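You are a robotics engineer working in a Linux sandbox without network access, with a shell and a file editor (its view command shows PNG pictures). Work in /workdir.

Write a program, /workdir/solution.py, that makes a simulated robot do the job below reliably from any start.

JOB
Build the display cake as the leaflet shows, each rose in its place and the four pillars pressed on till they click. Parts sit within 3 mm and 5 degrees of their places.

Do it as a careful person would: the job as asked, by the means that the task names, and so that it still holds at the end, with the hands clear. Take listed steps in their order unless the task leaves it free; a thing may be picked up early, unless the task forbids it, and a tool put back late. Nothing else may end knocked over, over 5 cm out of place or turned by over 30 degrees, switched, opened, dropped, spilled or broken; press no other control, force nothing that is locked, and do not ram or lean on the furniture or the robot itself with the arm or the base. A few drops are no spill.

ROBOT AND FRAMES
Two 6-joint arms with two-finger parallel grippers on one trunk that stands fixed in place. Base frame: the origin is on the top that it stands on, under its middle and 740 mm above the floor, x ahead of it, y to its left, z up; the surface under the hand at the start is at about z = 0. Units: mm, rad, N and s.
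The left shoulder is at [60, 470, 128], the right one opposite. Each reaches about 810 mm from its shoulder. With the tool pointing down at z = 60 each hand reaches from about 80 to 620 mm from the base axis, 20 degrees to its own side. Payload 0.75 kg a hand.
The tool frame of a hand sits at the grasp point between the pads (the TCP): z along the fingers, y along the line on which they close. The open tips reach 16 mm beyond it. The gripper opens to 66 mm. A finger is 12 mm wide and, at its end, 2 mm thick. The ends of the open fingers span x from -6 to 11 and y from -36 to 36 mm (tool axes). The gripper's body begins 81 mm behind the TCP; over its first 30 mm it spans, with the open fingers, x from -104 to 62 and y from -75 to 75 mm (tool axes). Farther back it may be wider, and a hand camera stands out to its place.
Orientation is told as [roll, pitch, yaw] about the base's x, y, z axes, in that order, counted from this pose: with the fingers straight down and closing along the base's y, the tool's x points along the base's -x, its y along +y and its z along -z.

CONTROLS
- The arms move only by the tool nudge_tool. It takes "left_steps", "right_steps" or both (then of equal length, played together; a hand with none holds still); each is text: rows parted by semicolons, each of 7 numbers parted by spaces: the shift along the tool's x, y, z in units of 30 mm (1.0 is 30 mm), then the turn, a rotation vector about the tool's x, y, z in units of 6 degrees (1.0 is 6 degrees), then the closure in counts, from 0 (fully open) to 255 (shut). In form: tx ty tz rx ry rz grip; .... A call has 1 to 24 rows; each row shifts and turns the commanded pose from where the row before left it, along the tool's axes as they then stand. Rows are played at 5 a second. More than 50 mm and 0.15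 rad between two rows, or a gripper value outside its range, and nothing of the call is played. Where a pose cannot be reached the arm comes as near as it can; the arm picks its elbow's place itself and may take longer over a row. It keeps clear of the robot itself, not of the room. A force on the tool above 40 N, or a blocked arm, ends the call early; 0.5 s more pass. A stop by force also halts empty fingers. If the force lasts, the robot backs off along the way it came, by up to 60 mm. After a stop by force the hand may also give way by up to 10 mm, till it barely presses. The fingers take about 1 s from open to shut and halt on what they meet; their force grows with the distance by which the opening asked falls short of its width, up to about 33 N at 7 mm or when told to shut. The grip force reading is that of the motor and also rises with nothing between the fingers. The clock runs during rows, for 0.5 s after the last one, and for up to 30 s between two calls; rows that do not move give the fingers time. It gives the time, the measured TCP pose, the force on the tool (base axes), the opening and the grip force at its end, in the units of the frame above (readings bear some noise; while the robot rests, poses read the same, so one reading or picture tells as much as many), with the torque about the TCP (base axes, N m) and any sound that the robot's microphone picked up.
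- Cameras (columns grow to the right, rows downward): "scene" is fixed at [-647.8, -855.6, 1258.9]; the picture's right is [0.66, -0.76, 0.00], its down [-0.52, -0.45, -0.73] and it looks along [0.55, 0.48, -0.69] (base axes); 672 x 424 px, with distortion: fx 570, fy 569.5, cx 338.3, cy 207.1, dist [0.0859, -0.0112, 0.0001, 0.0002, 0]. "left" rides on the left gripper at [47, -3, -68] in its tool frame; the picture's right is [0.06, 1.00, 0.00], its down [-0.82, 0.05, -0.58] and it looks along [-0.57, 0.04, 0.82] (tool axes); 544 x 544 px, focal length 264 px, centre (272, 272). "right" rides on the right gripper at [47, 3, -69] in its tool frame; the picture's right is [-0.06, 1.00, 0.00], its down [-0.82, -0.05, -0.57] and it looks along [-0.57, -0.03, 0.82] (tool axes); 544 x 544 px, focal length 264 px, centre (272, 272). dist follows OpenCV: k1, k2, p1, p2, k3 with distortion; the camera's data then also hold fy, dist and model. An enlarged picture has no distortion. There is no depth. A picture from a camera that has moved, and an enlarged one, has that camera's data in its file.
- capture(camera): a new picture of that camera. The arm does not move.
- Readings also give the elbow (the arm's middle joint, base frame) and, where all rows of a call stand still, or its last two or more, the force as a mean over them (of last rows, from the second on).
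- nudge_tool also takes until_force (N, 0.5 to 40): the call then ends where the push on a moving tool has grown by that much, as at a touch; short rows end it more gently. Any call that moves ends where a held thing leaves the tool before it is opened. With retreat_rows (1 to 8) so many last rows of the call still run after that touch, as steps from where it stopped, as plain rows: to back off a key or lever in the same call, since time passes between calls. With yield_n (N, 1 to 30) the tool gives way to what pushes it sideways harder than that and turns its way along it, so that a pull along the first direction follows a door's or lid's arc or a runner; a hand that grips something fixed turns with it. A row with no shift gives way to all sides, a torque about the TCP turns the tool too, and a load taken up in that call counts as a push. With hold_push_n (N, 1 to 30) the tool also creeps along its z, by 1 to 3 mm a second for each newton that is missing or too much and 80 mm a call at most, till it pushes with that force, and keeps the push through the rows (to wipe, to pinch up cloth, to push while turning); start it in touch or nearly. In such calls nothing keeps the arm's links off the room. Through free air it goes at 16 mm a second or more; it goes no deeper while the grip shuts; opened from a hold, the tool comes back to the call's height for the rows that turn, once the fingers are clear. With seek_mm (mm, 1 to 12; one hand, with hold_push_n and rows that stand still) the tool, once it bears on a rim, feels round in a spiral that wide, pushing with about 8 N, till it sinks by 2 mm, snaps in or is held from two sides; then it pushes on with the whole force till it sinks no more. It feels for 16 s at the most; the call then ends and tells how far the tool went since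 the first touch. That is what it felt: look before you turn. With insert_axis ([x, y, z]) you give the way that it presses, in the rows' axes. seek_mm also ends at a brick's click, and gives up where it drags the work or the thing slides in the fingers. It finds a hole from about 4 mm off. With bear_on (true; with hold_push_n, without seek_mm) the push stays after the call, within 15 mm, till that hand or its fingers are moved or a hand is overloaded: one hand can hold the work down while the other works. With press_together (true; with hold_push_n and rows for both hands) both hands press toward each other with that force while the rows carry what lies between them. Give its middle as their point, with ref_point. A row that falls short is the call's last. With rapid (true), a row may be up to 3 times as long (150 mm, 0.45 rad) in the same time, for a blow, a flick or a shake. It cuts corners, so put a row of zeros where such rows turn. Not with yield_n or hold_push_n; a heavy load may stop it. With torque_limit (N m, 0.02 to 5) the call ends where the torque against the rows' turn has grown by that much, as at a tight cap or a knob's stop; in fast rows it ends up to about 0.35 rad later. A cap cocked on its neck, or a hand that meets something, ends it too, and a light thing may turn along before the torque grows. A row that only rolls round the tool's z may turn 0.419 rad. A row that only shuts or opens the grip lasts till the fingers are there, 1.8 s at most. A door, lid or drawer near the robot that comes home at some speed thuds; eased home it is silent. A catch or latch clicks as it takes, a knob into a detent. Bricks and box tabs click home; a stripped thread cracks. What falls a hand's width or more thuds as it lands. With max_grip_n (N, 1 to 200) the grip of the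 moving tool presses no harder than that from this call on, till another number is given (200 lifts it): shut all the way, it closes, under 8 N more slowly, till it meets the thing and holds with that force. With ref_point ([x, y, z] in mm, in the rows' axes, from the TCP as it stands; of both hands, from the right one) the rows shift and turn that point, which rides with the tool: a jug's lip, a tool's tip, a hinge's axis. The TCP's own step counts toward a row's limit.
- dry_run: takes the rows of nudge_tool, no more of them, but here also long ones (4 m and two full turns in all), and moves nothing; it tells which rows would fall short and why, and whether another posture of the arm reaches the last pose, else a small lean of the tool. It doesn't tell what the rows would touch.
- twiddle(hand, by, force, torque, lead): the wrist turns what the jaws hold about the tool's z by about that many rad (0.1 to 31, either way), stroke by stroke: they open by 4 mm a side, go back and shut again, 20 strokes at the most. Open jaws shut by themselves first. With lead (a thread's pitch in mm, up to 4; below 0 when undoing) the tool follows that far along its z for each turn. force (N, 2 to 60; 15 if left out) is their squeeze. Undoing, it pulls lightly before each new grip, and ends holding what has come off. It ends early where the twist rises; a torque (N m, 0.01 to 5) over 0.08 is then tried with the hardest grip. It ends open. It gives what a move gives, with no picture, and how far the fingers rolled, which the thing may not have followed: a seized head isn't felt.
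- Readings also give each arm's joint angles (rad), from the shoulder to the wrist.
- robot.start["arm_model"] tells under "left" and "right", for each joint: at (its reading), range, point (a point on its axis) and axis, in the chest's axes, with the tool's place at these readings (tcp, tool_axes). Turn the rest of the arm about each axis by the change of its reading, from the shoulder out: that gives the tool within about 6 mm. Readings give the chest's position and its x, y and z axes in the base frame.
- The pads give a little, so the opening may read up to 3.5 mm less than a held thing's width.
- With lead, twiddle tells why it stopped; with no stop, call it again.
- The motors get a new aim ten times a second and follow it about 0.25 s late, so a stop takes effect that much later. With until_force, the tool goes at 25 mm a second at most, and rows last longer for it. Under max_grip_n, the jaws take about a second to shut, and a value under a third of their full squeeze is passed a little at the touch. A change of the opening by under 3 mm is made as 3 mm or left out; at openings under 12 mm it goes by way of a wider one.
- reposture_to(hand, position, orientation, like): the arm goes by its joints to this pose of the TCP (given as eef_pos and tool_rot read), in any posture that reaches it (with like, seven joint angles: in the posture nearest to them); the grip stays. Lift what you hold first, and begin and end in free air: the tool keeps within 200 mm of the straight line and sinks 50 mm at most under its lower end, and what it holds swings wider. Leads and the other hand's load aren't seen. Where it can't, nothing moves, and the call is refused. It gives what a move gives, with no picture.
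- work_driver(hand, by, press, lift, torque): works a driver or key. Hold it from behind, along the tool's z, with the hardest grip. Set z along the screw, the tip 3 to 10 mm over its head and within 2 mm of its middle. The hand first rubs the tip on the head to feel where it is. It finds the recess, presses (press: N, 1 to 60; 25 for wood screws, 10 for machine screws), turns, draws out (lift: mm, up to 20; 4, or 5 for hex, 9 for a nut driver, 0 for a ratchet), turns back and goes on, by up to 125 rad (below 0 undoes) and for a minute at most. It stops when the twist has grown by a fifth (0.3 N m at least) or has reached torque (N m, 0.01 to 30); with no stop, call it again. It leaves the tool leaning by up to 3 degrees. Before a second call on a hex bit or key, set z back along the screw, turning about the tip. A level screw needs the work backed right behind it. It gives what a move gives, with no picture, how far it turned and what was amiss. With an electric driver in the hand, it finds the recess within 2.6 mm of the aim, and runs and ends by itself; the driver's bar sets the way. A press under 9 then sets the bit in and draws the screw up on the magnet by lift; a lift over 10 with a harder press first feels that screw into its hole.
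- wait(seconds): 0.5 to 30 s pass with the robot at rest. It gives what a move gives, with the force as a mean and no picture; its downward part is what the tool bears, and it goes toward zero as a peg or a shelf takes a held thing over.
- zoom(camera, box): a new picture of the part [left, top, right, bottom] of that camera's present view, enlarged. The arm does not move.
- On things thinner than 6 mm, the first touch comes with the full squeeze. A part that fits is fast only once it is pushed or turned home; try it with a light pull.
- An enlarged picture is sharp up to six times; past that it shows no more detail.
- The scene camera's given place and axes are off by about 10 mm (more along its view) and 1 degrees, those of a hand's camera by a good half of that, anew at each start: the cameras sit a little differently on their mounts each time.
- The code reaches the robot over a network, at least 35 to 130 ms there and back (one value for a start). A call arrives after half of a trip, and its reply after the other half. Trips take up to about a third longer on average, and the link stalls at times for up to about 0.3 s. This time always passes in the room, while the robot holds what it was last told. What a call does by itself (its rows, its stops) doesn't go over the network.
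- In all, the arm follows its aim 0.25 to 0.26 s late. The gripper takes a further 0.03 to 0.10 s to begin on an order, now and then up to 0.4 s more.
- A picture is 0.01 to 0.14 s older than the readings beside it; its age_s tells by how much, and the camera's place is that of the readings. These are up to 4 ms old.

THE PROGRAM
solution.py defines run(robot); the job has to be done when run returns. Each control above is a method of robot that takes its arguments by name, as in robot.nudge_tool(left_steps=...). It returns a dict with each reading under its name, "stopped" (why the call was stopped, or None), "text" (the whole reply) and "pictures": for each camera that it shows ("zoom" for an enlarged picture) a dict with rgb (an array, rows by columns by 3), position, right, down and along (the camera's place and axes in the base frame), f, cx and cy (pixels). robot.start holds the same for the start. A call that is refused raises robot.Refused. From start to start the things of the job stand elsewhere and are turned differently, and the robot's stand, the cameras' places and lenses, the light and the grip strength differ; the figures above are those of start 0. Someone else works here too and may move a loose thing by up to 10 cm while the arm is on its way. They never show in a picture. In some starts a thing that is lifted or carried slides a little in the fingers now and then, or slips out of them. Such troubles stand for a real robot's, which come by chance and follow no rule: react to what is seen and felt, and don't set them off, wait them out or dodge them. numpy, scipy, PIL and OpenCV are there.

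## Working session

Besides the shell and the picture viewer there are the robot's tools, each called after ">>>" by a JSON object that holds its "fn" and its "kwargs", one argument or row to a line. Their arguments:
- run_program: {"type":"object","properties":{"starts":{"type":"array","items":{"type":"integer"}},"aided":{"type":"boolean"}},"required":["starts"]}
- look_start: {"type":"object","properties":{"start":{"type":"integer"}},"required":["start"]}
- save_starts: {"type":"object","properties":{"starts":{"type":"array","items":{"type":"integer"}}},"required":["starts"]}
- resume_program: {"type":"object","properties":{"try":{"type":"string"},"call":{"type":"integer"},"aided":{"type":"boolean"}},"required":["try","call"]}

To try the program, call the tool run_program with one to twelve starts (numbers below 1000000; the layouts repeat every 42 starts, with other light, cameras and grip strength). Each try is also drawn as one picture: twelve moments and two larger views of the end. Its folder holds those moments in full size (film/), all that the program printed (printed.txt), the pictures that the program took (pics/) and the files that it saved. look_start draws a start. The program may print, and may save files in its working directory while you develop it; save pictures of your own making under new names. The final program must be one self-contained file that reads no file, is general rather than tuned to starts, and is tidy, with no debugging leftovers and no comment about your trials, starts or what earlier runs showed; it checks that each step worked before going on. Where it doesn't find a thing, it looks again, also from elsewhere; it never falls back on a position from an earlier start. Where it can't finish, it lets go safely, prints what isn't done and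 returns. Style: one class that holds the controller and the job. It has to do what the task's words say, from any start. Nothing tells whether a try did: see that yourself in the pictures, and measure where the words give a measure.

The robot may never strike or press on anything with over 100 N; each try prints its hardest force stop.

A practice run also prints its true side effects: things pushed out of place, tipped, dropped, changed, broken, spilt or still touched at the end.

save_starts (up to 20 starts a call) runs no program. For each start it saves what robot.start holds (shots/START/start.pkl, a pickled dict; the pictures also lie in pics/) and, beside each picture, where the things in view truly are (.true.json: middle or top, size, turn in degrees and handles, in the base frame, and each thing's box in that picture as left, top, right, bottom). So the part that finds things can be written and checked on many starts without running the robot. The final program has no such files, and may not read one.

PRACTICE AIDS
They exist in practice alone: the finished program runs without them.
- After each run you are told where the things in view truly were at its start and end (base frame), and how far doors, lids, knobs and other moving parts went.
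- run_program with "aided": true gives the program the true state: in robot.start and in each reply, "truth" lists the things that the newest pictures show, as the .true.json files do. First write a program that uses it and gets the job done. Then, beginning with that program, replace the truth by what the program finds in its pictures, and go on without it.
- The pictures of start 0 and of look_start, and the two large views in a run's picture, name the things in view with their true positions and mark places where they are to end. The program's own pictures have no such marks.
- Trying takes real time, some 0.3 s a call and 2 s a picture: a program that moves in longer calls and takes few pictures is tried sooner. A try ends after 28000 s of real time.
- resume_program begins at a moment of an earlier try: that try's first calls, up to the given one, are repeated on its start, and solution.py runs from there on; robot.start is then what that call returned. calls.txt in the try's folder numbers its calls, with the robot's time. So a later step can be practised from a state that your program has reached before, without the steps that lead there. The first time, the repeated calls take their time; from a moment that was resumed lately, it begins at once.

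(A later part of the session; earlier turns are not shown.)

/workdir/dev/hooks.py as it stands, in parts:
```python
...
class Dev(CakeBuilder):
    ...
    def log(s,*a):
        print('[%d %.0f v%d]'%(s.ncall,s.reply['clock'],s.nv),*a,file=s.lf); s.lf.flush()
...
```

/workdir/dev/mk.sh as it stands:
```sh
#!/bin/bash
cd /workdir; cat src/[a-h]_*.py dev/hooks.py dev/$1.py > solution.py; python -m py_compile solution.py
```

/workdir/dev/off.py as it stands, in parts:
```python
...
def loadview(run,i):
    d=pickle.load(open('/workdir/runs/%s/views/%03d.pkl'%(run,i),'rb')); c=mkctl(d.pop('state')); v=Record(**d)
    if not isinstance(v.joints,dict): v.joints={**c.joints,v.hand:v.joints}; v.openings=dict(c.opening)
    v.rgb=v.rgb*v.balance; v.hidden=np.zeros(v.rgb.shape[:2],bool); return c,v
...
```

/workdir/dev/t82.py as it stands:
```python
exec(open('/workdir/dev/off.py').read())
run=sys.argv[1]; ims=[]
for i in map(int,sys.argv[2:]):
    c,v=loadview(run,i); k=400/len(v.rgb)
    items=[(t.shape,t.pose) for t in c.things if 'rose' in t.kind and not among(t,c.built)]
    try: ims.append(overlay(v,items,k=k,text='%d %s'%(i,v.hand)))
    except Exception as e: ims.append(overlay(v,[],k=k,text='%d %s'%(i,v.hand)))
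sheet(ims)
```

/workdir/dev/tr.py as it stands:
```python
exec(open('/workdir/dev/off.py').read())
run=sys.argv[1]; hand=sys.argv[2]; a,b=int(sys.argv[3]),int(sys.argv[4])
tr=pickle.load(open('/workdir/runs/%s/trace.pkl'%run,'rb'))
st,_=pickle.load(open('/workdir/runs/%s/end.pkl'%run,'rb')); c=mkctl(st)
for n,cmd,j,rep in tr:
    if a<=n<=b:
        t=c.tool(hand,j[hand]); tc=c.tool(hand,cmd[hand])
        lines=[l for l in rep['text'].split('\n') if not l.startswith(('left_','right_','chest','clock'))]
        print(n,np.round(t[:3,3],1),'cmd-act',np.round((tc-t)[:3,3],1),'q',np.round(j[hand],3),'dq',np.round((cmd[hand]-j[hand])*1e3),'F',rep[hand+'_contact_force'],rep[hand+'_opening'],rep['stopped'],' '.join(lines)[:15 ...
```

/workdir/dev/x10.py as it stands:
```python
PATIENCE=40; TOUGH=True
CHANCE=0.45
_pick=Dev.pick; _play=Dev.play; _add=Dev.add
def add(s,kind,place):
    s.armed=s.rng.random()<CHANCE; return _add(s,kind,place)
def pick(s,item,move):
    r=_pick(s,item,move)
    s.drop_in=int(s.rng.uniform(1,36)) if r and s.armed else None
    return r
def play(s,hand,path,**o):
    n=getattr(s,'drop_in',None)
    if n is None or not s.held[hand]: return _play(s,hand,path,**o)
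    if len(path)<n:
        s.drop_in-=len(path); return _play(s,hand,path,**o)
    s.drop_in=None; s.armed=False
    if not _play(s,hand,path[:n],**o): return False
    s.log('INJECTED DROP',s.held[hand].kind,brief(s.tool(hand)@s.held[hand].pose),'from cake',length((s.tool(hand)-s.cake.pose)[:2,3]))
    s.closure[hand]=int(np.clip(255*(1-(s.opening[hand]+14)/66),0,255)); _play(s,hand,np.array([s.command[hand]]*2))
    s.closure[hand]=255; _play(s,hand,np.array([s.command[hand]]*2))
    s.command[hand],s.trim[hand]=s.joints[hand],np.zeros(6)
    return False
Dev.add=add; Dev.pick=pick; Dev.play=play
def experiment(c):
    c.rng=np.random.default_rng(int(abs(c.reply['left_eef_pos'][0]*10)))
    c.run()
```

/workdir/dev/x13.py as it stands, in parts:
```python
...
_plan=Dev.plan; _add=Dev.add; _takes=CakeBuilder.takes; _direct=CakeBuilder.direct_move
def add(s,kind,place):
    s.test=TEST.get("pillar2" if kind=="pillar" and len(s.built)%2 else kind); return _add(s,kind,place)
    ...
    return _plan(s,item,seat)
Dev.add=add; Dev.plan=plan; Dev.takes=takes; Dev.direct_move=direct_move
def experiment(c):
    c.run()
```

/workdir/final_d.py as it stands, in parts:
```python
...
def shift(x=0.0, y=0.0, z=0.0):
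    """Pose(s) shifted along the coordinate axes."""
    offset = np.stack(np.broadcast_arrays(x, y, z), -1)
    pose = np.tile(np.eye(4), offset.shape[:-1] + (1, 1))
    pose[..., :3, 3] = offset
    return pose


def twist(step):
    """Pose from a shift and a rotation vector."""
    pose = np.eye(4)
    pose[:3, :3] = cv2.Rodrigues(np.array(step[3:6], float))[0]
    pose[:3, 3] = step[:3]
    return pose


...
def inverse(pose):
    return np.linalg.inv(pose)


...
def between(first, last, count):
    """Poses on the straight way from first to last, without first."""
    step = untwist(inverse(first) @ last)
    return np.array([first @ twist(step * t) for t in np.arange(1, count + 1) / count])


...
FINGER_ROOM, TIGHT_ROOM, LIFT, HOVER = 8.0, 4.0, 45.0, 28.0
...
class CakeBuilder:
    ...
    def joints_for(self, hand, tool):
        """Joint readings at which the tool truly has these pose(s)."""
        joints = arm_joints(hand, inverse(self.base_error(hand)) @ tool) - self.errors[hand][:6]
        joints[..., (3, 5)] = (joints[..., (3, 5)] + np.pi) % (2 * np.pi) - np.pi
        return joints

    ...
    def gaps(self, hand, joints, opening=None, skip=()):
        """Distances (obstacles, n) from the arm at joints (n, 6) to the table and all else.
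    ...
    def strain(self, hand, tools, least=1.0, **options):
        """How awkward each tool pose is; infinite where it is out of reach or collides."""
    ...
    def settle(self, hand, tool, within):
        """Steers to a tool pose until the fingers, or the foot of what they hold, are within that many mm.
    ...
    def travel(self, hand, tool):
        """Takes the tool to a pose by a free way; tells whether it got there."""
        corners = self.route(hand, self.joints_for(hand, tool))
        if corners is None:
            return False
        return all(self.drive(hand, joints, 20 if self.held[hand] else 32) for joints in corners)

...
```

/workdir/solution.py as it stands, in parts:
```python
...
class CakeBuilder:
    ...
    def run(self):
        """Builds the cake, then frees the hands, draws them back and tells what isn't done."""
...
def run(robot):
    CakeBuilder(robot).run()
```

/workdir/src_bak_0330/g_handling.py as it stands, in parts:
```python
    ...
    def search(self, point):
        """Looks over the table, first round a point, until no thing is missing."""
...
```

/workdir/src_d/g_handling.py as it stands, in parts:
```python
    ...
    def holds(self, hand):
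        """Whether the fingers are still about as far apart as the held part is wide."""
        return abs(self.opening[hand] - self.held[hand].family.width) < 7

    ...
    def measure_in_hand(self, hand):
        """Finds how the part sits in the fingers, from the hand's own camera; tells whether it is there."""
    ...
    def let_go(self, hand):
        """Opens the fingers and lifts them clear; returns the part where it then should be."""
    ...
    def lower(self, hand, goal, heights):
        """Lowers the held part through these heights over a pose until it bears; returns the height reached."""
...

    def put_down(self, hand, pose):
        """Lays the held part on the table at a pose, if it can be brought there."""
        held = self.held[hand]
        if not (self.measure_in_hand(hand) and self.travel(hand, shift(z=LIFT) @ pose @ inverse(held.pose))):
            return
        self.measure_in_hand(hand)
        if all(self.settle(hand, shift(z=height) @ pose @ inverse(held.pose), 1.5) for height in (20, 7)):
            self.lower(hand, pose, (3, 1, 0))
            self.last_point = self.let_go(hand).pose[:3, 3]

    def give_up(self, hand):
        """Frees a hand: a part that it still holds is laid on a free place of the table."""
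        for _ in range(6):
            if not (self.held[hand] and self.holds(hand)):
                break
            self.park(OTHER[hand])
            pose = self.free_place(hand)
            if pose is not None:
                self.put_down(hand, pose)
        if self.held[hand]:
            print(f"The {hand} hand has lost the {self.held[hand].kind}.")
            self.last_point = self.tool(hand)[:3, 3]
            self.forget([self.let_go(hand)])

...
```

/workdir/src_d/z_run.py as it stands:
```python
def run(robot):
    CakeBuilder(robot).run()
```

View /workdir/v/a.png

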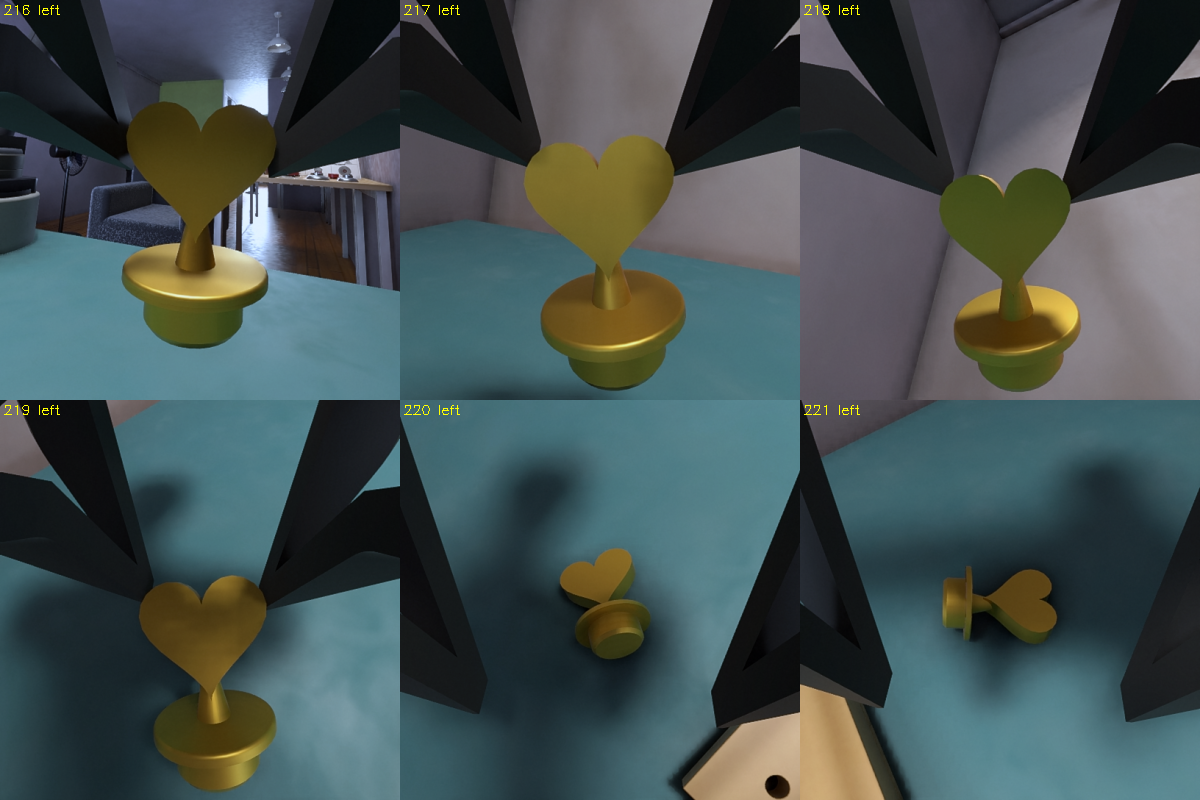

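```bash
cd /workdir && python - <<'E'
p='src/g_handling.py'; s=open(p).read()
old=s[s.index("    def put_down(self, hand, pose):"):s.index("    def give_up(self, hand):")]
new='''    def put_down(self, hand, pose):
        """Lays the held part on the table at a pose, if it can be brought there as it now sits in the fingers."""
        held = self.held[hand]
        if not (self.measure_in_hand(hand) and self.travel(hand, shift(z=LIFT) @ pose @ inverse(held.pose))):
            return
        self.measure_in_hand(hand)
        tool = pose @ inverse(held.pose)
        way = between(self.tool(hand), tool, 6)
        if (np.isfinite(self.strain(hand, way, -3, opening=held.family.opening)).all()
                and all(self.settle(hand, shift(z=height) @ tool, 1.5) for height in (20, 7))):
            self.lower(hand, pose, (3, 1, 0))
            self.last_point = self.let_go(hand).pose[:3, 3]

'''
s=s.replace(old,new); open(p,'w').write(s)
E
cat > dev/t95.py <<'E'
# how would the new check have judged past put-downs?
exec(open('/workdir/dev/off.py').read())
import re
for f in sorted(glob.glob('/workdir/runs/04[01]_start*/log.txt')+glob.glob('/workdir/runs/03[79]_start*/log.txt')):
    L=open(f).read().split('\n'); run=f.split('/')[-2]; out=[]
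    for i,l in enumerate(L):
        m=re.search(r'> put_down \[([^\]]*)\] tilt ([\d.]+) az (-?\d+) head (-?[\d.]+)',l)
        if not m or 'in hand' not in L[i+1] or 'in hand' not in L[i+2]: continue
        v=int(re.search(r' v(\d+)\]',L[i+2])[1])-1
        c,view=loadview(run,v); hand=view.hand; held=c.held[hand]
        mv=np.array(re.search(r'moved \[([^\]]*)\]',L[i+2])[1].split(),float)/[1,1,1,57.3,57.3,57.3]
        pose=shift(z=-LIFT)@c.tool(hand,c.command[hand]-c.trim[hand])@held.pose
        tool=pose@inverse(held.pose@twist(mv)); way=between(c.tool(hand),tool,6)
        ok=np.isfinite(c.strain(hand,way,-3,opening=held.family.opening)).all()
        g=c.gaps(hand,c.joints_for(hand,way),opening=held.family.opening).min()
        out.append('%s%s:%.1f'%('' if ok else '!!',held.kind[:3],g))
    print(run,' '.join(out))
E
python dev/t95.py
```

```text
037_start253 top:30.0
037_start256 red:3.9 top:30.0
037_start257 pil:9.0 pil:6.8 top:30.0 top:30.0
037_start260 pil:8.5 pil:7.9 pil:7.4
037_start261 top:30.0
037_start262 red:8.3 pil:7.7 top:30.0
037_start263 red:8.2 whi:5.9 pil:8.5 pil:8.2 pil:7.7 top:30.0
037_start265 red:13.3 pil:7.8 top:29.8
037_start266 pil:7.6 pil:8.0 pil:8.6 top:30.0
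037_start268 red:14.0 !!whi:-5.5 whi:7.0 whi:-1.4 pil:8.1 pil:7.1 top:30.0 top:30.0
037_start271 pil:7.3 top:21.6
037_start313 pil:7.6 top:18.6
039_start1008 pil:7.6 pil:7.8 pil:5.7
039_start1016 pil:8.2 pil:7.4 pil:10.7
039_start1018 red:17.8
039_start1020 red:6.8
039_start1021 red:12.5 pil:8.6 top:30.0
039_start1022 pil:7.0 pil:7.2 pil:7.7 top:30.0
039_start1023 red:10.6 pil:7.8 pil:8.7 pil:6.5 pil:7.9 top:30.0
039_start1024 red:12.9 pil:8.1 pil:8.4 top:30.0 top:30.0
039_start1025 red:11.6 yel:3.2 pil:8.8 pil:7.6 top:30.0
039_start1026 pil:7.8 pil:7.4 top:30.0 top:30.0
039_start1027 whi:7.9 pil:7.0 top:30.0
039_start1028 pil:8.5
040_start1029 red:9.4 !!pin:-7.0 yel:10.1 !!whi:-16.7 pil:-0.9 pil:1.6 pil:9.2 top:4.7
040_start1030 red:10.7 pin:3.7 yel:8.8 whi:3.5 pil:8.7 pil:-0.9 pil:-1.7 pil:2.8 pil:6.8 top:30.0 top:3.9
040_start1031 red:9.5 pin:5.3 yel:10.1 whi:3.9 pil:-2.7 pil:-1.4 top:30.0 top:5.5
040_start1032 red:7.3 pin:3.5 yel:8.6 pil:1.8 pil:-1.0 pil:8.8 pil:7.9 top:5.8
041_start1033 red:11.3 pil:7.5 pil:6.7 pil:10.1
041_start1034 pil:8.0
041_start1035 red:14.4 pil:5.4 top:30.0
041_start1036 red:14.0 pil:8.6 pil:7.0 !!top:-55.9 top:0.3 top:22.4
041_start1037 red:11.3
041_start1038 red:11.2 pin:3.2 pin:4.0 pin:7.6 pil:8.9 pil:8.3
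041_start1039 pil:7.7 pil:4.9 pil:8.1 pil:8.3
041_start1040 red:11.8 red:15.1 pil:9.2 pil:7.9 pil:7.6 pil:7.2
041_start1041 red:9.6 top:28.8 top:6.5
041_start1042 red:12.5 yel:10.6 pil:8.1
041_start1043 red:12.0 pil:7.8 pil:7.2
041_start1044 red:12.7 pil:7.5 pil:5.0 top:30.0
```

```bash
cd /workdir && grep -H "in hand False" runs/0[34]*/log.txt | cut -c1-150; grep -h "in hand" runs/0[34]*/log.txt | wc -l; grep -A3 -h "> put_down" runs/037_start268/log.txt | head -20 | cut -c1-170
```

```text
runs/035_start232/log.txt:[278 452 v68] in hand False 0.98 moved [-0. -0.  0.  0.  0.  0.] open 19.0
runs/035_start232/log.txt:[1021 1327 v215] in hand False 0.83 moved [ 0.  0. -0.  0.  0.  0.] open 17.7
runs/036_start233/log.txt:[833 1090 v192] in hand False 0.97 moved [ 0. -0.  0. -0.  0.  0.] open 0.0
runs/036_start233/log.txt:[1012 1303 v223] in hand False 0.95 moved [ 0.  0. -0.  0. -0. -0.] open 16.7
runs/036_start233/log.txt:[1039 1336 v227] in hand False 0.93 moved [-0.  0.  0. -0.  0. -0.] open 23.2
runs/036_start233/log.txt:[1070 1376 v231] in hand False 0.94 moved [-0. -0. -0.  0. -0.  0.] open 32.4
runs/036_start233/log.txt:[1103 1420 v235] in hand False 0.95 moved [ 0.  0. -0.  0.  0. -0.] open 30.5
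runs/037_start265/log.txt:[831 1090 v185] in hand False 0.87 moved [0. 0. 0. 0. 0. 0.] open 17.8
runs/039_start1024/log.txt:[178 329 v46] in hand False 0.89 moved [-0.  0.  0. -0. -0. -0.] open 24.8
runs/039_start1024/log.txt:[957 1264 v204] in hand False 0.85 moved [ 0. -0.  0. -0. -0. -0.] open 18.4
runs/040_start1030/log.txt:[248 440 v60] in hand False 0.13 moved [ 0.  0.  0.  0. -0. -0.] open 28.1
1924
[157 311 v43] > put_down [447.5 246.   20.7] tilt 90.0 az -160 head -160.0
[159 312 v44] in hand True 0.89 moved [ 1.1 -0.3 -0.8  0.1  0.3 -0. ] open 35.3
[163 317 v45] in hand True 0.94 moved [ 0.2 -0.  -0.3 -0.2  0.  -0.1] open 35.3
[168 322 v45] lower (0.4, array([-0.4, -0.4,  0.4,  0. , -0.2, -0.2]), array([-3.6,  2.9, -0.9])) 
--
[546 833 v130] > put_down [221.7 157.2  15.5] tilt 90.0 az 80 head 1.8
[548 834 v131] in hand True 0.91 moved [-2.7 -0.5  0.5  0.6  6.4  5.4] open 26.7
[554 850 v132] in hand True 0.92 moved [-0.3 -0.1 -0.1 -0.2  0.1  4.4] open 26.7
[555 851 v132] NOTE None ["left hand out of reach, approached as far as the arm can: row 3 (row 3: the arm would meet the robot's body; short by 5.0 mm and 0.017 rad)"]
--
[555 851 v132] > put_down [490.7 402.8  33.3] tilt 138.0 az 180 head -19.8
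[557 852 v133] in hand True 0.92 moved [ 0.2 -0.   0.   0.1  0.  -6.2] open 26.7
[563 864 v134] in hand True 0.90 moved [ 0.1  0.   0.  -0.   0.   5.9] open 26.7
[569 869 v134] lower (1.0, array([-0.1,  0.9, -1.1,  0.1,  0.1,  0.4]), array([ 0.2, -0.2,  1.7])) 
--
[590 894 v137] > put_down [407.9 261.2  15.5] tilt 90.0 az 100 head 100.3
[592 896 v138] in hand True 0.91 moved [-2.2 -0.7  0.5 -1.6  5.7 -0.4] open 26.4
[597 906 v139] in hand True 0.92 moved [ 0.   0.  -0.   0.1  0.3  0.7] open 26.4
[604 912 v139] lower (0.2, array([-0.2,  0.3,  0.3,  0. ,  0. , -0.1]), array([ 0.4, -2.1, -0.3])) 
--
```

```bash
cd /workdir && python - <<'E'
p='src/g_handling.py'; s=open(p).read()
s=s.replace("""        if not (self.measure_in_hand(hand) and self.travel(hand, shift(z=LIFT) @ pose @ inverse(held.pose))):
            return
        self.measure_in_hand(hand)
        tool = pose @ inverse(held.pose)
        way = between(self.tool(hand), tool, 6)
        if (np.isfinite(self.strain(hand, way, -3, opening=held.family.opening)).all()
""","""        self.measure_in_hand(hand)
        if not (self.holds(hand) and self.travel(hand, shift(z=LIFT) @ pose @ inverse(held.pose))):
            return
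        self.measure_in_hand(hand)
        tool = pose @ inverse(held.pose)
        costs = self.strain(hand, between(self.tool(hand), tool, 6), -3, opening=held.family.opening)
        if (self.holds(hand) and np.isfinite(costs).all()
""")
open(p,'w').write(s)
E
sed -n '/def put_down/,/def free_place/p' src/g_handling.py; awk '/===== pink/{f=1} /===== yellow/{f=0} f' runs/041_start1038/log.txt | cut -c1-230; grep -B6 -A8 "travel failed" runs/041_start1039/log.txt | cut -c1-230
```

```text
    def put_down(self, hand, pose):
        """Lays the held part on the table at a pose, if it can be brought there as it now sits in the fingers."""
        held = self.held[hand]
        self.measure_in_hand(hand)
        if not (self.holds(hand) and self.travel(hand, shift(z=LIFT) @ pose @ inverse(held.pose))):
            return
        self.measure_in_hand(hand)
        tool = pose @ inverse(held.pose)
        costs = self.strain(hand, between(self.tool(hand), tool, 6), -3, opening=held.family.opening)
        if (self.holds(hand) and np.isfinite(costs).all()
                and all(self.settle(hand, shift(z=height) @ tool, 1.5) for height in (20, 7))):
            self.lower(hand, pose, (3, 1, 0))
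            self.last_point = self.let_go(hand).pose[:3, 3]

    def give_up(self, hand):
        """Frees a hand: a part that it still holds is laid on a free place of the table."""
        for _ in range(6):
            if not (self.held[hand] and self.holds(hand)):
                break
            self.park(OTHER[hand])
            pose = self.free_place(hand)
            if pose is not None:
                self.put_down(hand, pose)
        if self.held[hand]:
            print(f"The {hand} hand has lost the {self.held[hand].kind}.")
            self.last_point = self.tool(hand)[:3, 3]
            self.forget([self.let_go(hand)])

    def free_place(self, hand):
[231 422 v60] ===== pink rose
[239 438 v62]   found pink rose [127.  151.2   0.3] tilt 0.1 az 175 head -3.4
[239 438 v62] inspect [127.  151.2   0.3] tilt 0.1 az 175 head -3.4 
[241 442 v62] plan ('left', True, 28.0, 44.0, 1.73, 'grip', '[ 2.3  3.9 39.8] tilt 150.0 az -120 head 60.0', 'target', '[233.3 157.5  66.8] tilt 0.0 az 81 head 60.6') 
[248 449 v63] NOTE None ['heard: thud']
[253 458 v63] pick (False, 43.6, 0.0) 
[260 470 v65]   found pink rose [155.5  36.4  15.6] tilt 90.5 az 105 head -74.8
[260 470 v65] spot_near pink rose 2 3 [] 5s
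[260 470 v65] inspect None (6s cpu)
[267 488 v67]   found pink rose [155.3  35.4  14.4] tilt 90.4 az 105 head -74.4
[267 488 v67] inspect [155.3  35.4  14.4] tilt 90.4 az 105 head -74.4 
[273 499 v69]   found pink rose [155.3  35.2  14.3] tilt 90.2 az 105 head -72.7
[273 499 v69] inspect [155.3  35.2  14.3] tilt 90.2 az 105 head -72.7 
[277 515 v69] plan ('right', False, 28.0, 44.0, 7.9, 'grip', '[-6.6  0.  17.2] tilt 37.0 az 0 head 0.0', 'target', '[142.5   9.6  36.2] tilt 180.0 az -17 head 120.0') (7s cpu)
[297 539 v70] pick (True, 26.1, 7.9) 
[297 539 v70] > put_down [142.5   9.6  36.2] tilt 180.0 az -17 head 120.0
[299 541 v71] in hand True 0.81 moved [-0.1 -0.2 -0.8 -0.4 -0.5 -0.1] open 26.1
[304 553 v72] in hand True 0.98 moved [ 0.1  0.  -0.   0.1 -0.1  0. ] open 26.1
[309 558 v72] lower (0.1, array([ 0.5,  0.8, -0.1,  0. ,  0.1,  0.2]), array([-1.3, -4. ,  0.9])) 
[311 561 v72] put_down None 
[320 579 v74]   found pink rose [143.   11.4  36.2] tilt 179.8 az 47 head 172.2
[320 579 v74] inspect [143.   11.4  36.2] tilt 179.8 az 47 head 172.2 
[324 588 v74] plan ('right', False, 28.0, 44.0, 12.76, 'grip', '[-3.9 -6.7 18.2] tilt 45.0 az 60 head 60.0', 'target', '[ 238.1 -325.    15.5] tilt 90.0 az -60 head -150.0') 
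[336 605 v75] pick (True, 26.3, 7.8) 
[336 605 v75] > put_down [ 238.1 -325.    15.5] tilt 90.0 az -60 head -150.0
[338 607 v76] in hand True 0.99 moved [-1.1  0.6 -0.2  0.7 -0.3 -0.1] open 26.3
[338 607 v76] travel failed right [ 246.77 -339.68   67.26]
[338 607 v76] put_down None 
[338 607 v76] GIVE UP right 26.3
[338 607 v76] > put_down [ 403.2 -379.4   15.5] tilt 90.0 az -100 head 170.0
[339 607 v77] in hand True 0.98 moved [ 0.   0.  -0.   0.   0.  -0.1] open 26.3
[345 624 v78] in hand True 0.78 moved [-0.4 -0.5  0.6 -2.   1.6 -0. ] open 26.3
[351 630 v78] lower (1.3, array([-0.7, -1.1,  0.5, -0.1,  0.1,  0. ]), array([-1.9, -1.6,  5.6])) 
[353 632 v78] put_down None 
[360 643 v80]   found pink rose [ 409.8 -379.4   17.4] tilt 90.5 az -100 head 79.8
[360 643 v80] inspect [ 409.8 -379.4   17.4] tilt 90.5 az -100 head 79.8 
[362 647 v80] plan ('right', False, 28.0, 44.0, 7.72, 'grip', '[-11.   0.  26.] tilt 90.0 az 0 head 180.0', 'target', '[ 243.  -372.2   15.5] tilt 90.0 az -20 head -20.0') 
[377 668 v81] pick (True, 26.2, 6.6) 
[377 668 v81] > put_down [ 243.  -372.2   15.5] tilt 90.0 az -20 head -20.0
[379 669 v82] in hand True 1.00 moved [-0.7 -0.6  0.2  0.3  0.5  2.5] open 26.2
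[383 677 v83] in hand True 0.99 moved [-0.5  0.  -0.1 -0.   0.6 -5.4] open 26.2
[389 683 v83] lower (0.2, array([-0.2,  0.2,  0.2, -0. , -0. , -0. ]), array([-1.6,  0.1,  8. ])) 
[391 685 v83] put_down None 
[399 698 v85]   found pink rose [ 243.5 -370.3   16.4] tilt 90.3 az -20 head 158.8
[399 698 v85] spot_near pink rose 2 3 [('[ 243.5 -370.4   17.1] tilt 92.2 az -20 head 102.1', np.float64(0.67)), ('[ 243.5 -370.4   16.9] tilt 91.6 az -20 head -142.0', np.float64(0.66))] 6s
[399 698 v85] inspect [ 243.5 -370.4   17.1] tilt 92.2 az -20 head 102.1 (9s cpu)
[401 708 v85] plan ('right', True, 28.0, 44.0, 6.91, 'grip', '[-6.4  0.  38.4] tilt 135.0 az 0 head 180.0', 'target', '[233.3 157.5  66.8] tilt 0.0 az -117 head 105.6') 
[413 724 v86] pick (True, 26.6, 4.5) 
[415 725 v87] in hand True 0.95 moved [ 1.5 -0.4 -0.4 -0.2 -1.1 -0.4] open 26.6
[415 725 v87] turn changed 75
[421 740 v88] in hand True 0.93 moved [-0.3  0.   0.2  0.1 -0.5  0.3] open 26.6
[426 746 v91] over cake q=0.88 at [ 1.4 -2.9 54.2] lean [-1.1 -1.7] head 74.9 surprise [-0.2  0.3 -0.5 -0.4 -0.6  0. ] cake moved [-0.7 -1.1 -0.2]
[426 746 v91] watch ('left', 'right') 
[431 750 v93] over cake q=0.94 at [ 1.   0.2 29. ] lean [-0.2  0.1] head 75.1 surprise [ 0.2 -0.   0.1 -0.   0.2  0.1] cake moved [ 0.   0.1 -0.2]
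[437 755 v95] over cake q=0.91 at [-0.2 -0.7 20.1] lean [ 0.3 -0.2] head 75.0 surprise [ 0.5 -0.1  0.   0.3 -0.2 -0. ] cake moved [ 0.1  0.3 -0. ]
[454 770 v95] lower (-0.2, array([ 0. , -0.5, -0.2, -0.3,  0. , -0.2]), array([-0.3, -2.3,  0.3])) 
[457 772 v97] over cake q=0.66 at [-0.3  0.6  0.5] lean [-0.6 -0.7] head 75.1 surprise [ 0.1 -0.2  0.6 -0.1 -0.8  0.2] cake moved [ 0.1 -0.5 -0.1]
[457 772 v97] insert True 
[457 772 v97] fit_part ('left', 'right') 
[462 776 v99] over cake q=0.81 at [-0.1  0.6  0.5] lean [-0.9 -0.6] head 75.1 surprise [-0.4  0.3 -0.1 -0.3  0.   0.2] cake moved [-0.4 -0.1  0.2]
[462 776 v99] add pink rose True
[462 776 v99] SAVED step3
[567 791 v134]   found pillar [129.9 -85.4  13.5] tilt 91.3 az 172 head -5.7
[567 791 v134] inspect [129.9 -85.4  13.5] tilt 91.3 az 172 head -5.7 
[569 795 v134] plan ('right', False, 17.0, 33.0, 5.16, 'grip', '[-11.3   0.   29.5] tilt 60.0 az -0 head 180.0', 'target', '[ 506.4 -442.6   12.6] tilt 91.0 az 140 head -118.7') 
[583 811 v135] pick (True, 15.0, 29.1) 
[583 811 v135] > put_down [ 506.4 -442.6   12.6] tilt 91.0 az 140 head -118.7
[585 813 v136] in hand True 1.00 moved [-0.2  0.8  0.  -0.8 -0.2 -0.4] open 15.0
[585 813 v136] travel failed right [ 484.31 -422.56   66.7 ]
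[585 813 v136] put_down None 
[585 813 v136] GIVE UP right 15.0
[585 813 v136] > put_down [ 263.7 -282.8   12.6] tilt 91.0 az -140 head 40.0
[586 813 v137] in hand True 1.00 moved [ 0.  -0.   0.  -0.  -0.1 -0.6] open 15.0
[591 824 v138] in hand True 0.97 moved [ 0.5  0.1 -0.1  0.2 -0.4 -0.5] open 15.0
[597 829 v138] lower (0.9, array([-0.8, -0.1, -1.1,  0.3,  0.2, -0.2]), array([1.5, 1.3, 7.4])) 
[599 832 v138] put_down None 
[606 840 v140]   found pillar [ 255.3 -198.3   13.5] tilt 91.2 az -167 head 15.5
```

```bash
cd /workdir && python dev/tr.py 041_start1038 left 241 254 | cut -c1-260; python dev/t82.py 041_start1038 61 62 63 64; grep -H -B1 -A3 "heard: thud'\]" runs/0[34]*/log.txt | grep -v "^--" | cut -c1-200
```

```text
242 [132.2 154.9 114.2] cmd-act [74.  55.5 22. ] q [ 1.1  -0.17  2.25  0.57  0.88 -1.38] dq [-162.  271. -426. -366.  702.  242.] F [2.3, -3.7, -0.2] 44.3 None left joints allow a turn about the tool's z of: [1.571, -4.363]
243 [132.3 152.8  90. ] cmd-act [-3.1 -1.2 30.1] q [ 1.1  -0.13  2.31  0.63  0.79 -1.47] dq [ -1. -55. -54. -32.  99.  75.] F [0.8, -0.9, 1.9] 44.3 None left joints allow a turn about the tool's z of: [1.571, -4.538]
244 [131.3 153.6  84.7] cmd-act [-1.7 -2.5  5.2] q [ 1.1  -0.12  2.31  0.64  0.78 -1.47] dq [-3. -6. -7. 21. 14. -9.] F [-0.6, -0.3, 1.9] 44.3 None left joints allow a turn about the tool's z of: [1.571, -4.538]
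245 [131.2 153.8  84.4] cmd-act [-2.8 -0.9  0.8] q [ 1.1  -0.12  2.31  0.64  0.78 -1.47] dq [ -1.   2.  -0.  22.   9. -10.] F [-1.0, -0.3, 1.0] 44.3 None 
247 [130.3 154.5  61.9] cmd-act [-1.9 -1.5 23.3] q [ 1.1  -0.07  2.35  0.7   0.71 -1.56] dq [ -1. -50. -38. -42.  77.  75.] F [1.2, 0.6, 1.5] 44.3 None left joints allow a turn about the tool's z of: [1.396, -4.538]
248 [129.2 154.6  49.3] cmd-act [-2.7 -1.1 13.1] q [ 1.11 -0.04  2.37  0.73  0.67 -1.6 ] dq [ -2. -27. -20. -19.  52.  41.] F [0.6, -0.1, 2.2] 44.3 None left joints allow a turn about the tool's z of: [1.396, -4.538] heard: thud
249 [129.8 154.5  39.8] cmd-act [-3.9 -0.9  8.6] q [ 1.1  -0.01  2.38  0.76  0.64 -1.65] dq [  4. -20. -12. -14.  36.  39.] F [0.0, 0.5, 2.2] 44.3 None left joints allow a turn about the tool's z of: [1.396, -4.712]
250 [129.7 154.7  38.8] cmd-act [-1.9 -0.6  0.7] q [ 1.1  -0.01  2.38  0.77  0.64 -1.65] dq [-2.  3. -3. 15. 13. -3.] F [-0.2, -0.4, 2.0] 44.3 None 
251 [130.4 155.8  37.5] cmd-act [-2.6 -1.7  2. ] q [ 1.1  -0.    2.38  0.77  0.64 -1.65] dq [ 1.  0. -5. 14. 13.  0.] F [-0.3, 0.0, 0.5] 0.0 None left joints allow a turn about the tool's z of: [1.396, -4.712]
252 [130.3 155.9  37.4] cmd-act [-2.5 -1.8  2.1] q [ 1.1  -0.    2.38  0.77  0.64 -1.65] dq [ 1.  0. -5. 14. 13.  1.] F [0.5, -0.4, 0.7] 43.6 None left joints allow a turn about the tool's z of: [1.396, -4.712]
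253 [129.2 155.9  83.2] cmd-act [ -1.3  -1.9 -43.7] q [ 1.1  -0.12  2.32  0.63  0.78 -1.46] dq [  -3.  118.   60.  154. -128. -189.] F [0.8, -0.2, -2.9] 43.6 None left joints allow a turn about the tool's z of: [1.571, -4.538]
254 [127.3 156.6 107.9] cmd-act [  1.7  -5.2 -16.3] q [ 1.11 -0.17  2.27  0.58  0.87 -1.38] dq [ -5.  39.  33.  68. -76. -93.] F [-0.4, -0.7, -3.2] 43.6 None left joints allow a turn about the tool's z of: [1.571, -4.363]
runs/039_start1018/log.txt-[368 564 v87] plan ('right', True, 28.0, 44.0, 2.47, 'grip', '[-2.2 -3.9 39.8] tilt 150.0 az 60 head -120.0', 'target', '[ 285.7 -102.2   66.8] tilt 0.0 az 165 head -14.9') 
runs/039_start1018/log.txt:[373 573 v88] NOTE None ['heard: thud']
runs/039_start1018/log.txt-[383 586 v88] pick (False, 44.2, 0.0) 
runs/039_start1018/log.txt-[389 598 v89]   found white rose [601.5 -32.3  15.3] tilt 89.9 az -16 head -18.8
runs/039_start1018/log.txt-[389 598 v89] inspect None 
runs/039_start1027/log.txt-[123 246 v34] plan ('left', True, 37.0, 53.0, 3.72, 'grip', '[-5.7  0.  39. ] tilt 125.0 az 0 head 180.0', 'target', '[354.2 -49.7  70. ] tilt 0.0 az 65 head -120.0') 
runs/039_start1027/log.txt:[124 252 v34] NOTE None ['heard: thud']
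runs/039_start1027/log.txt-[135 264 v35] pick (True, 35.1, 4.3) 
runs/039_start1027/log.txt-[137 266 v36] in hand True 0.99 moved [ 0.3  0.3 -0.3 -0.   0.5 -0.1] open 35.1
runs/039_start1027/log.txt-[137 266 v36] turn changed -120
runs/041_start1038/log.txt-[241 442 v62] plan ('left', True, 28.0, 44.0, 1.73, 'grip', '[ 2.3  3.9 39.8] tilt 150.0 az -120 head 60.0', 'target', '[233.3 157.5  66.8] tilt 0.0 az 81 head 60.6') 
runs/041_start1038/log.txt:[248 449 v63] NOTE None ['heard: thud']
runs/041_start1038/log.txt-[253 458 v63] pick (False, 43.6, 0.0) 
runs/041_start1038/log.txt-[260 470 v65]   found pink rose [155.5  36.4  15.6] tilt 90.5 az 105 head -74.8
runs/041_start1038/log.txt-[260 470 v65] spot_near pink rose 2 3 [] 5s
```

View /workdir/v/a.png

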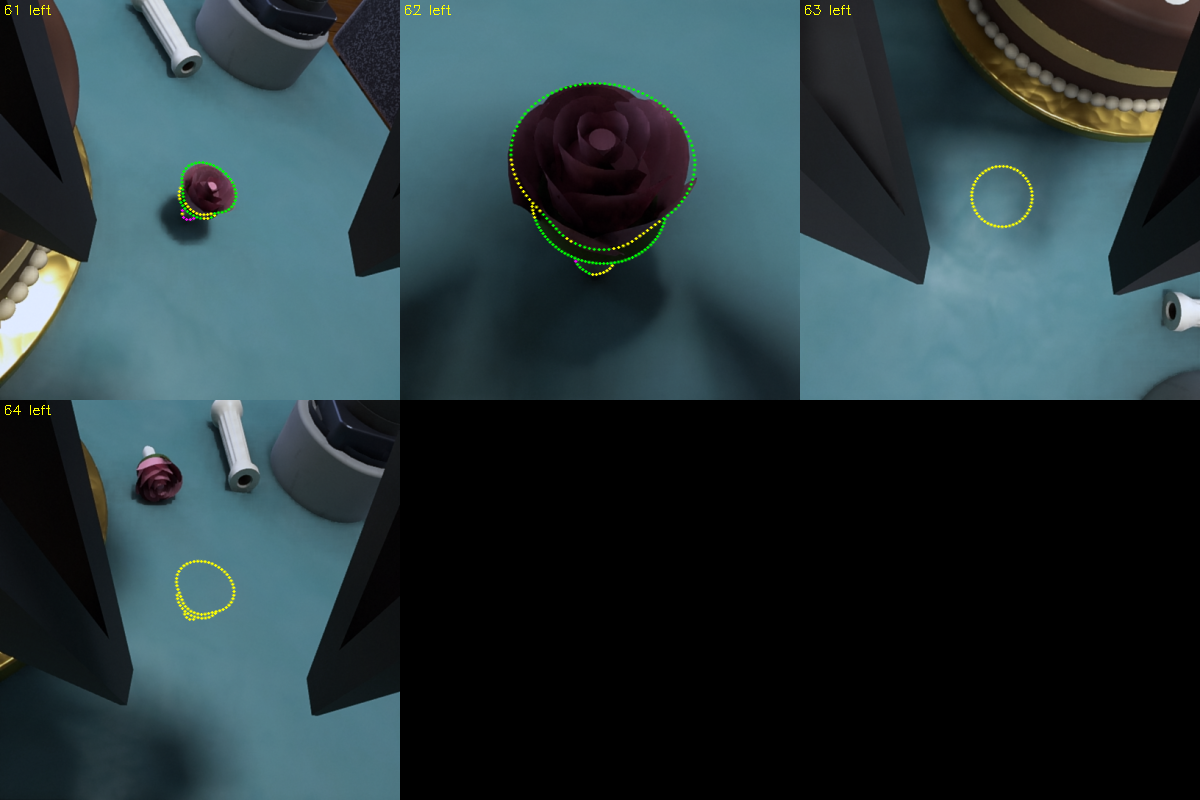

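```bash
cd /workdir && dev/final.sh && cp solution.py final_e.py && rm -rf src_e && cp -r src src_e && python - <<'E'
a=open('dev/x13.py').read().replace("def experiment(c):\n    c.run()\n","").replace("Dev.add=add; Dev.plan=plan; Dev.takes=takes; Dev.direct_move=direct_move\n","")
b=open('dev/x10.py').read(); b=b[:b.index('Dev.add=add')].replace('def add(','def add2(').replace('CHANCE=0.45','CHANCE=0.3')
open('dev/x14.py','w').write(a+b+'''
def experiment(c):
    c.rng=np.random.default_rng(int(abs(c.reply['left_eef_pos'][0]*10))); mode=int(c.rng.integers(2)); c.log('MODE',mode); print('mode',mode)
    if mode==0: Dev.add=add; Dev.plan=plan; Dev.takes=takes; Dev.direct_move=direct_move
    else: Dev.add=add2; Dev.pick=pick; Dev.play=play
    c.run()
''')
E
dev/mk.sh x14
```

```text
1961 lines; long: [] trailing: [] 3 blanks: 0
used once: ['__init__']
no doc: ['__init__', 'residuals']
colours ['pink', 'yellow']
[]
```

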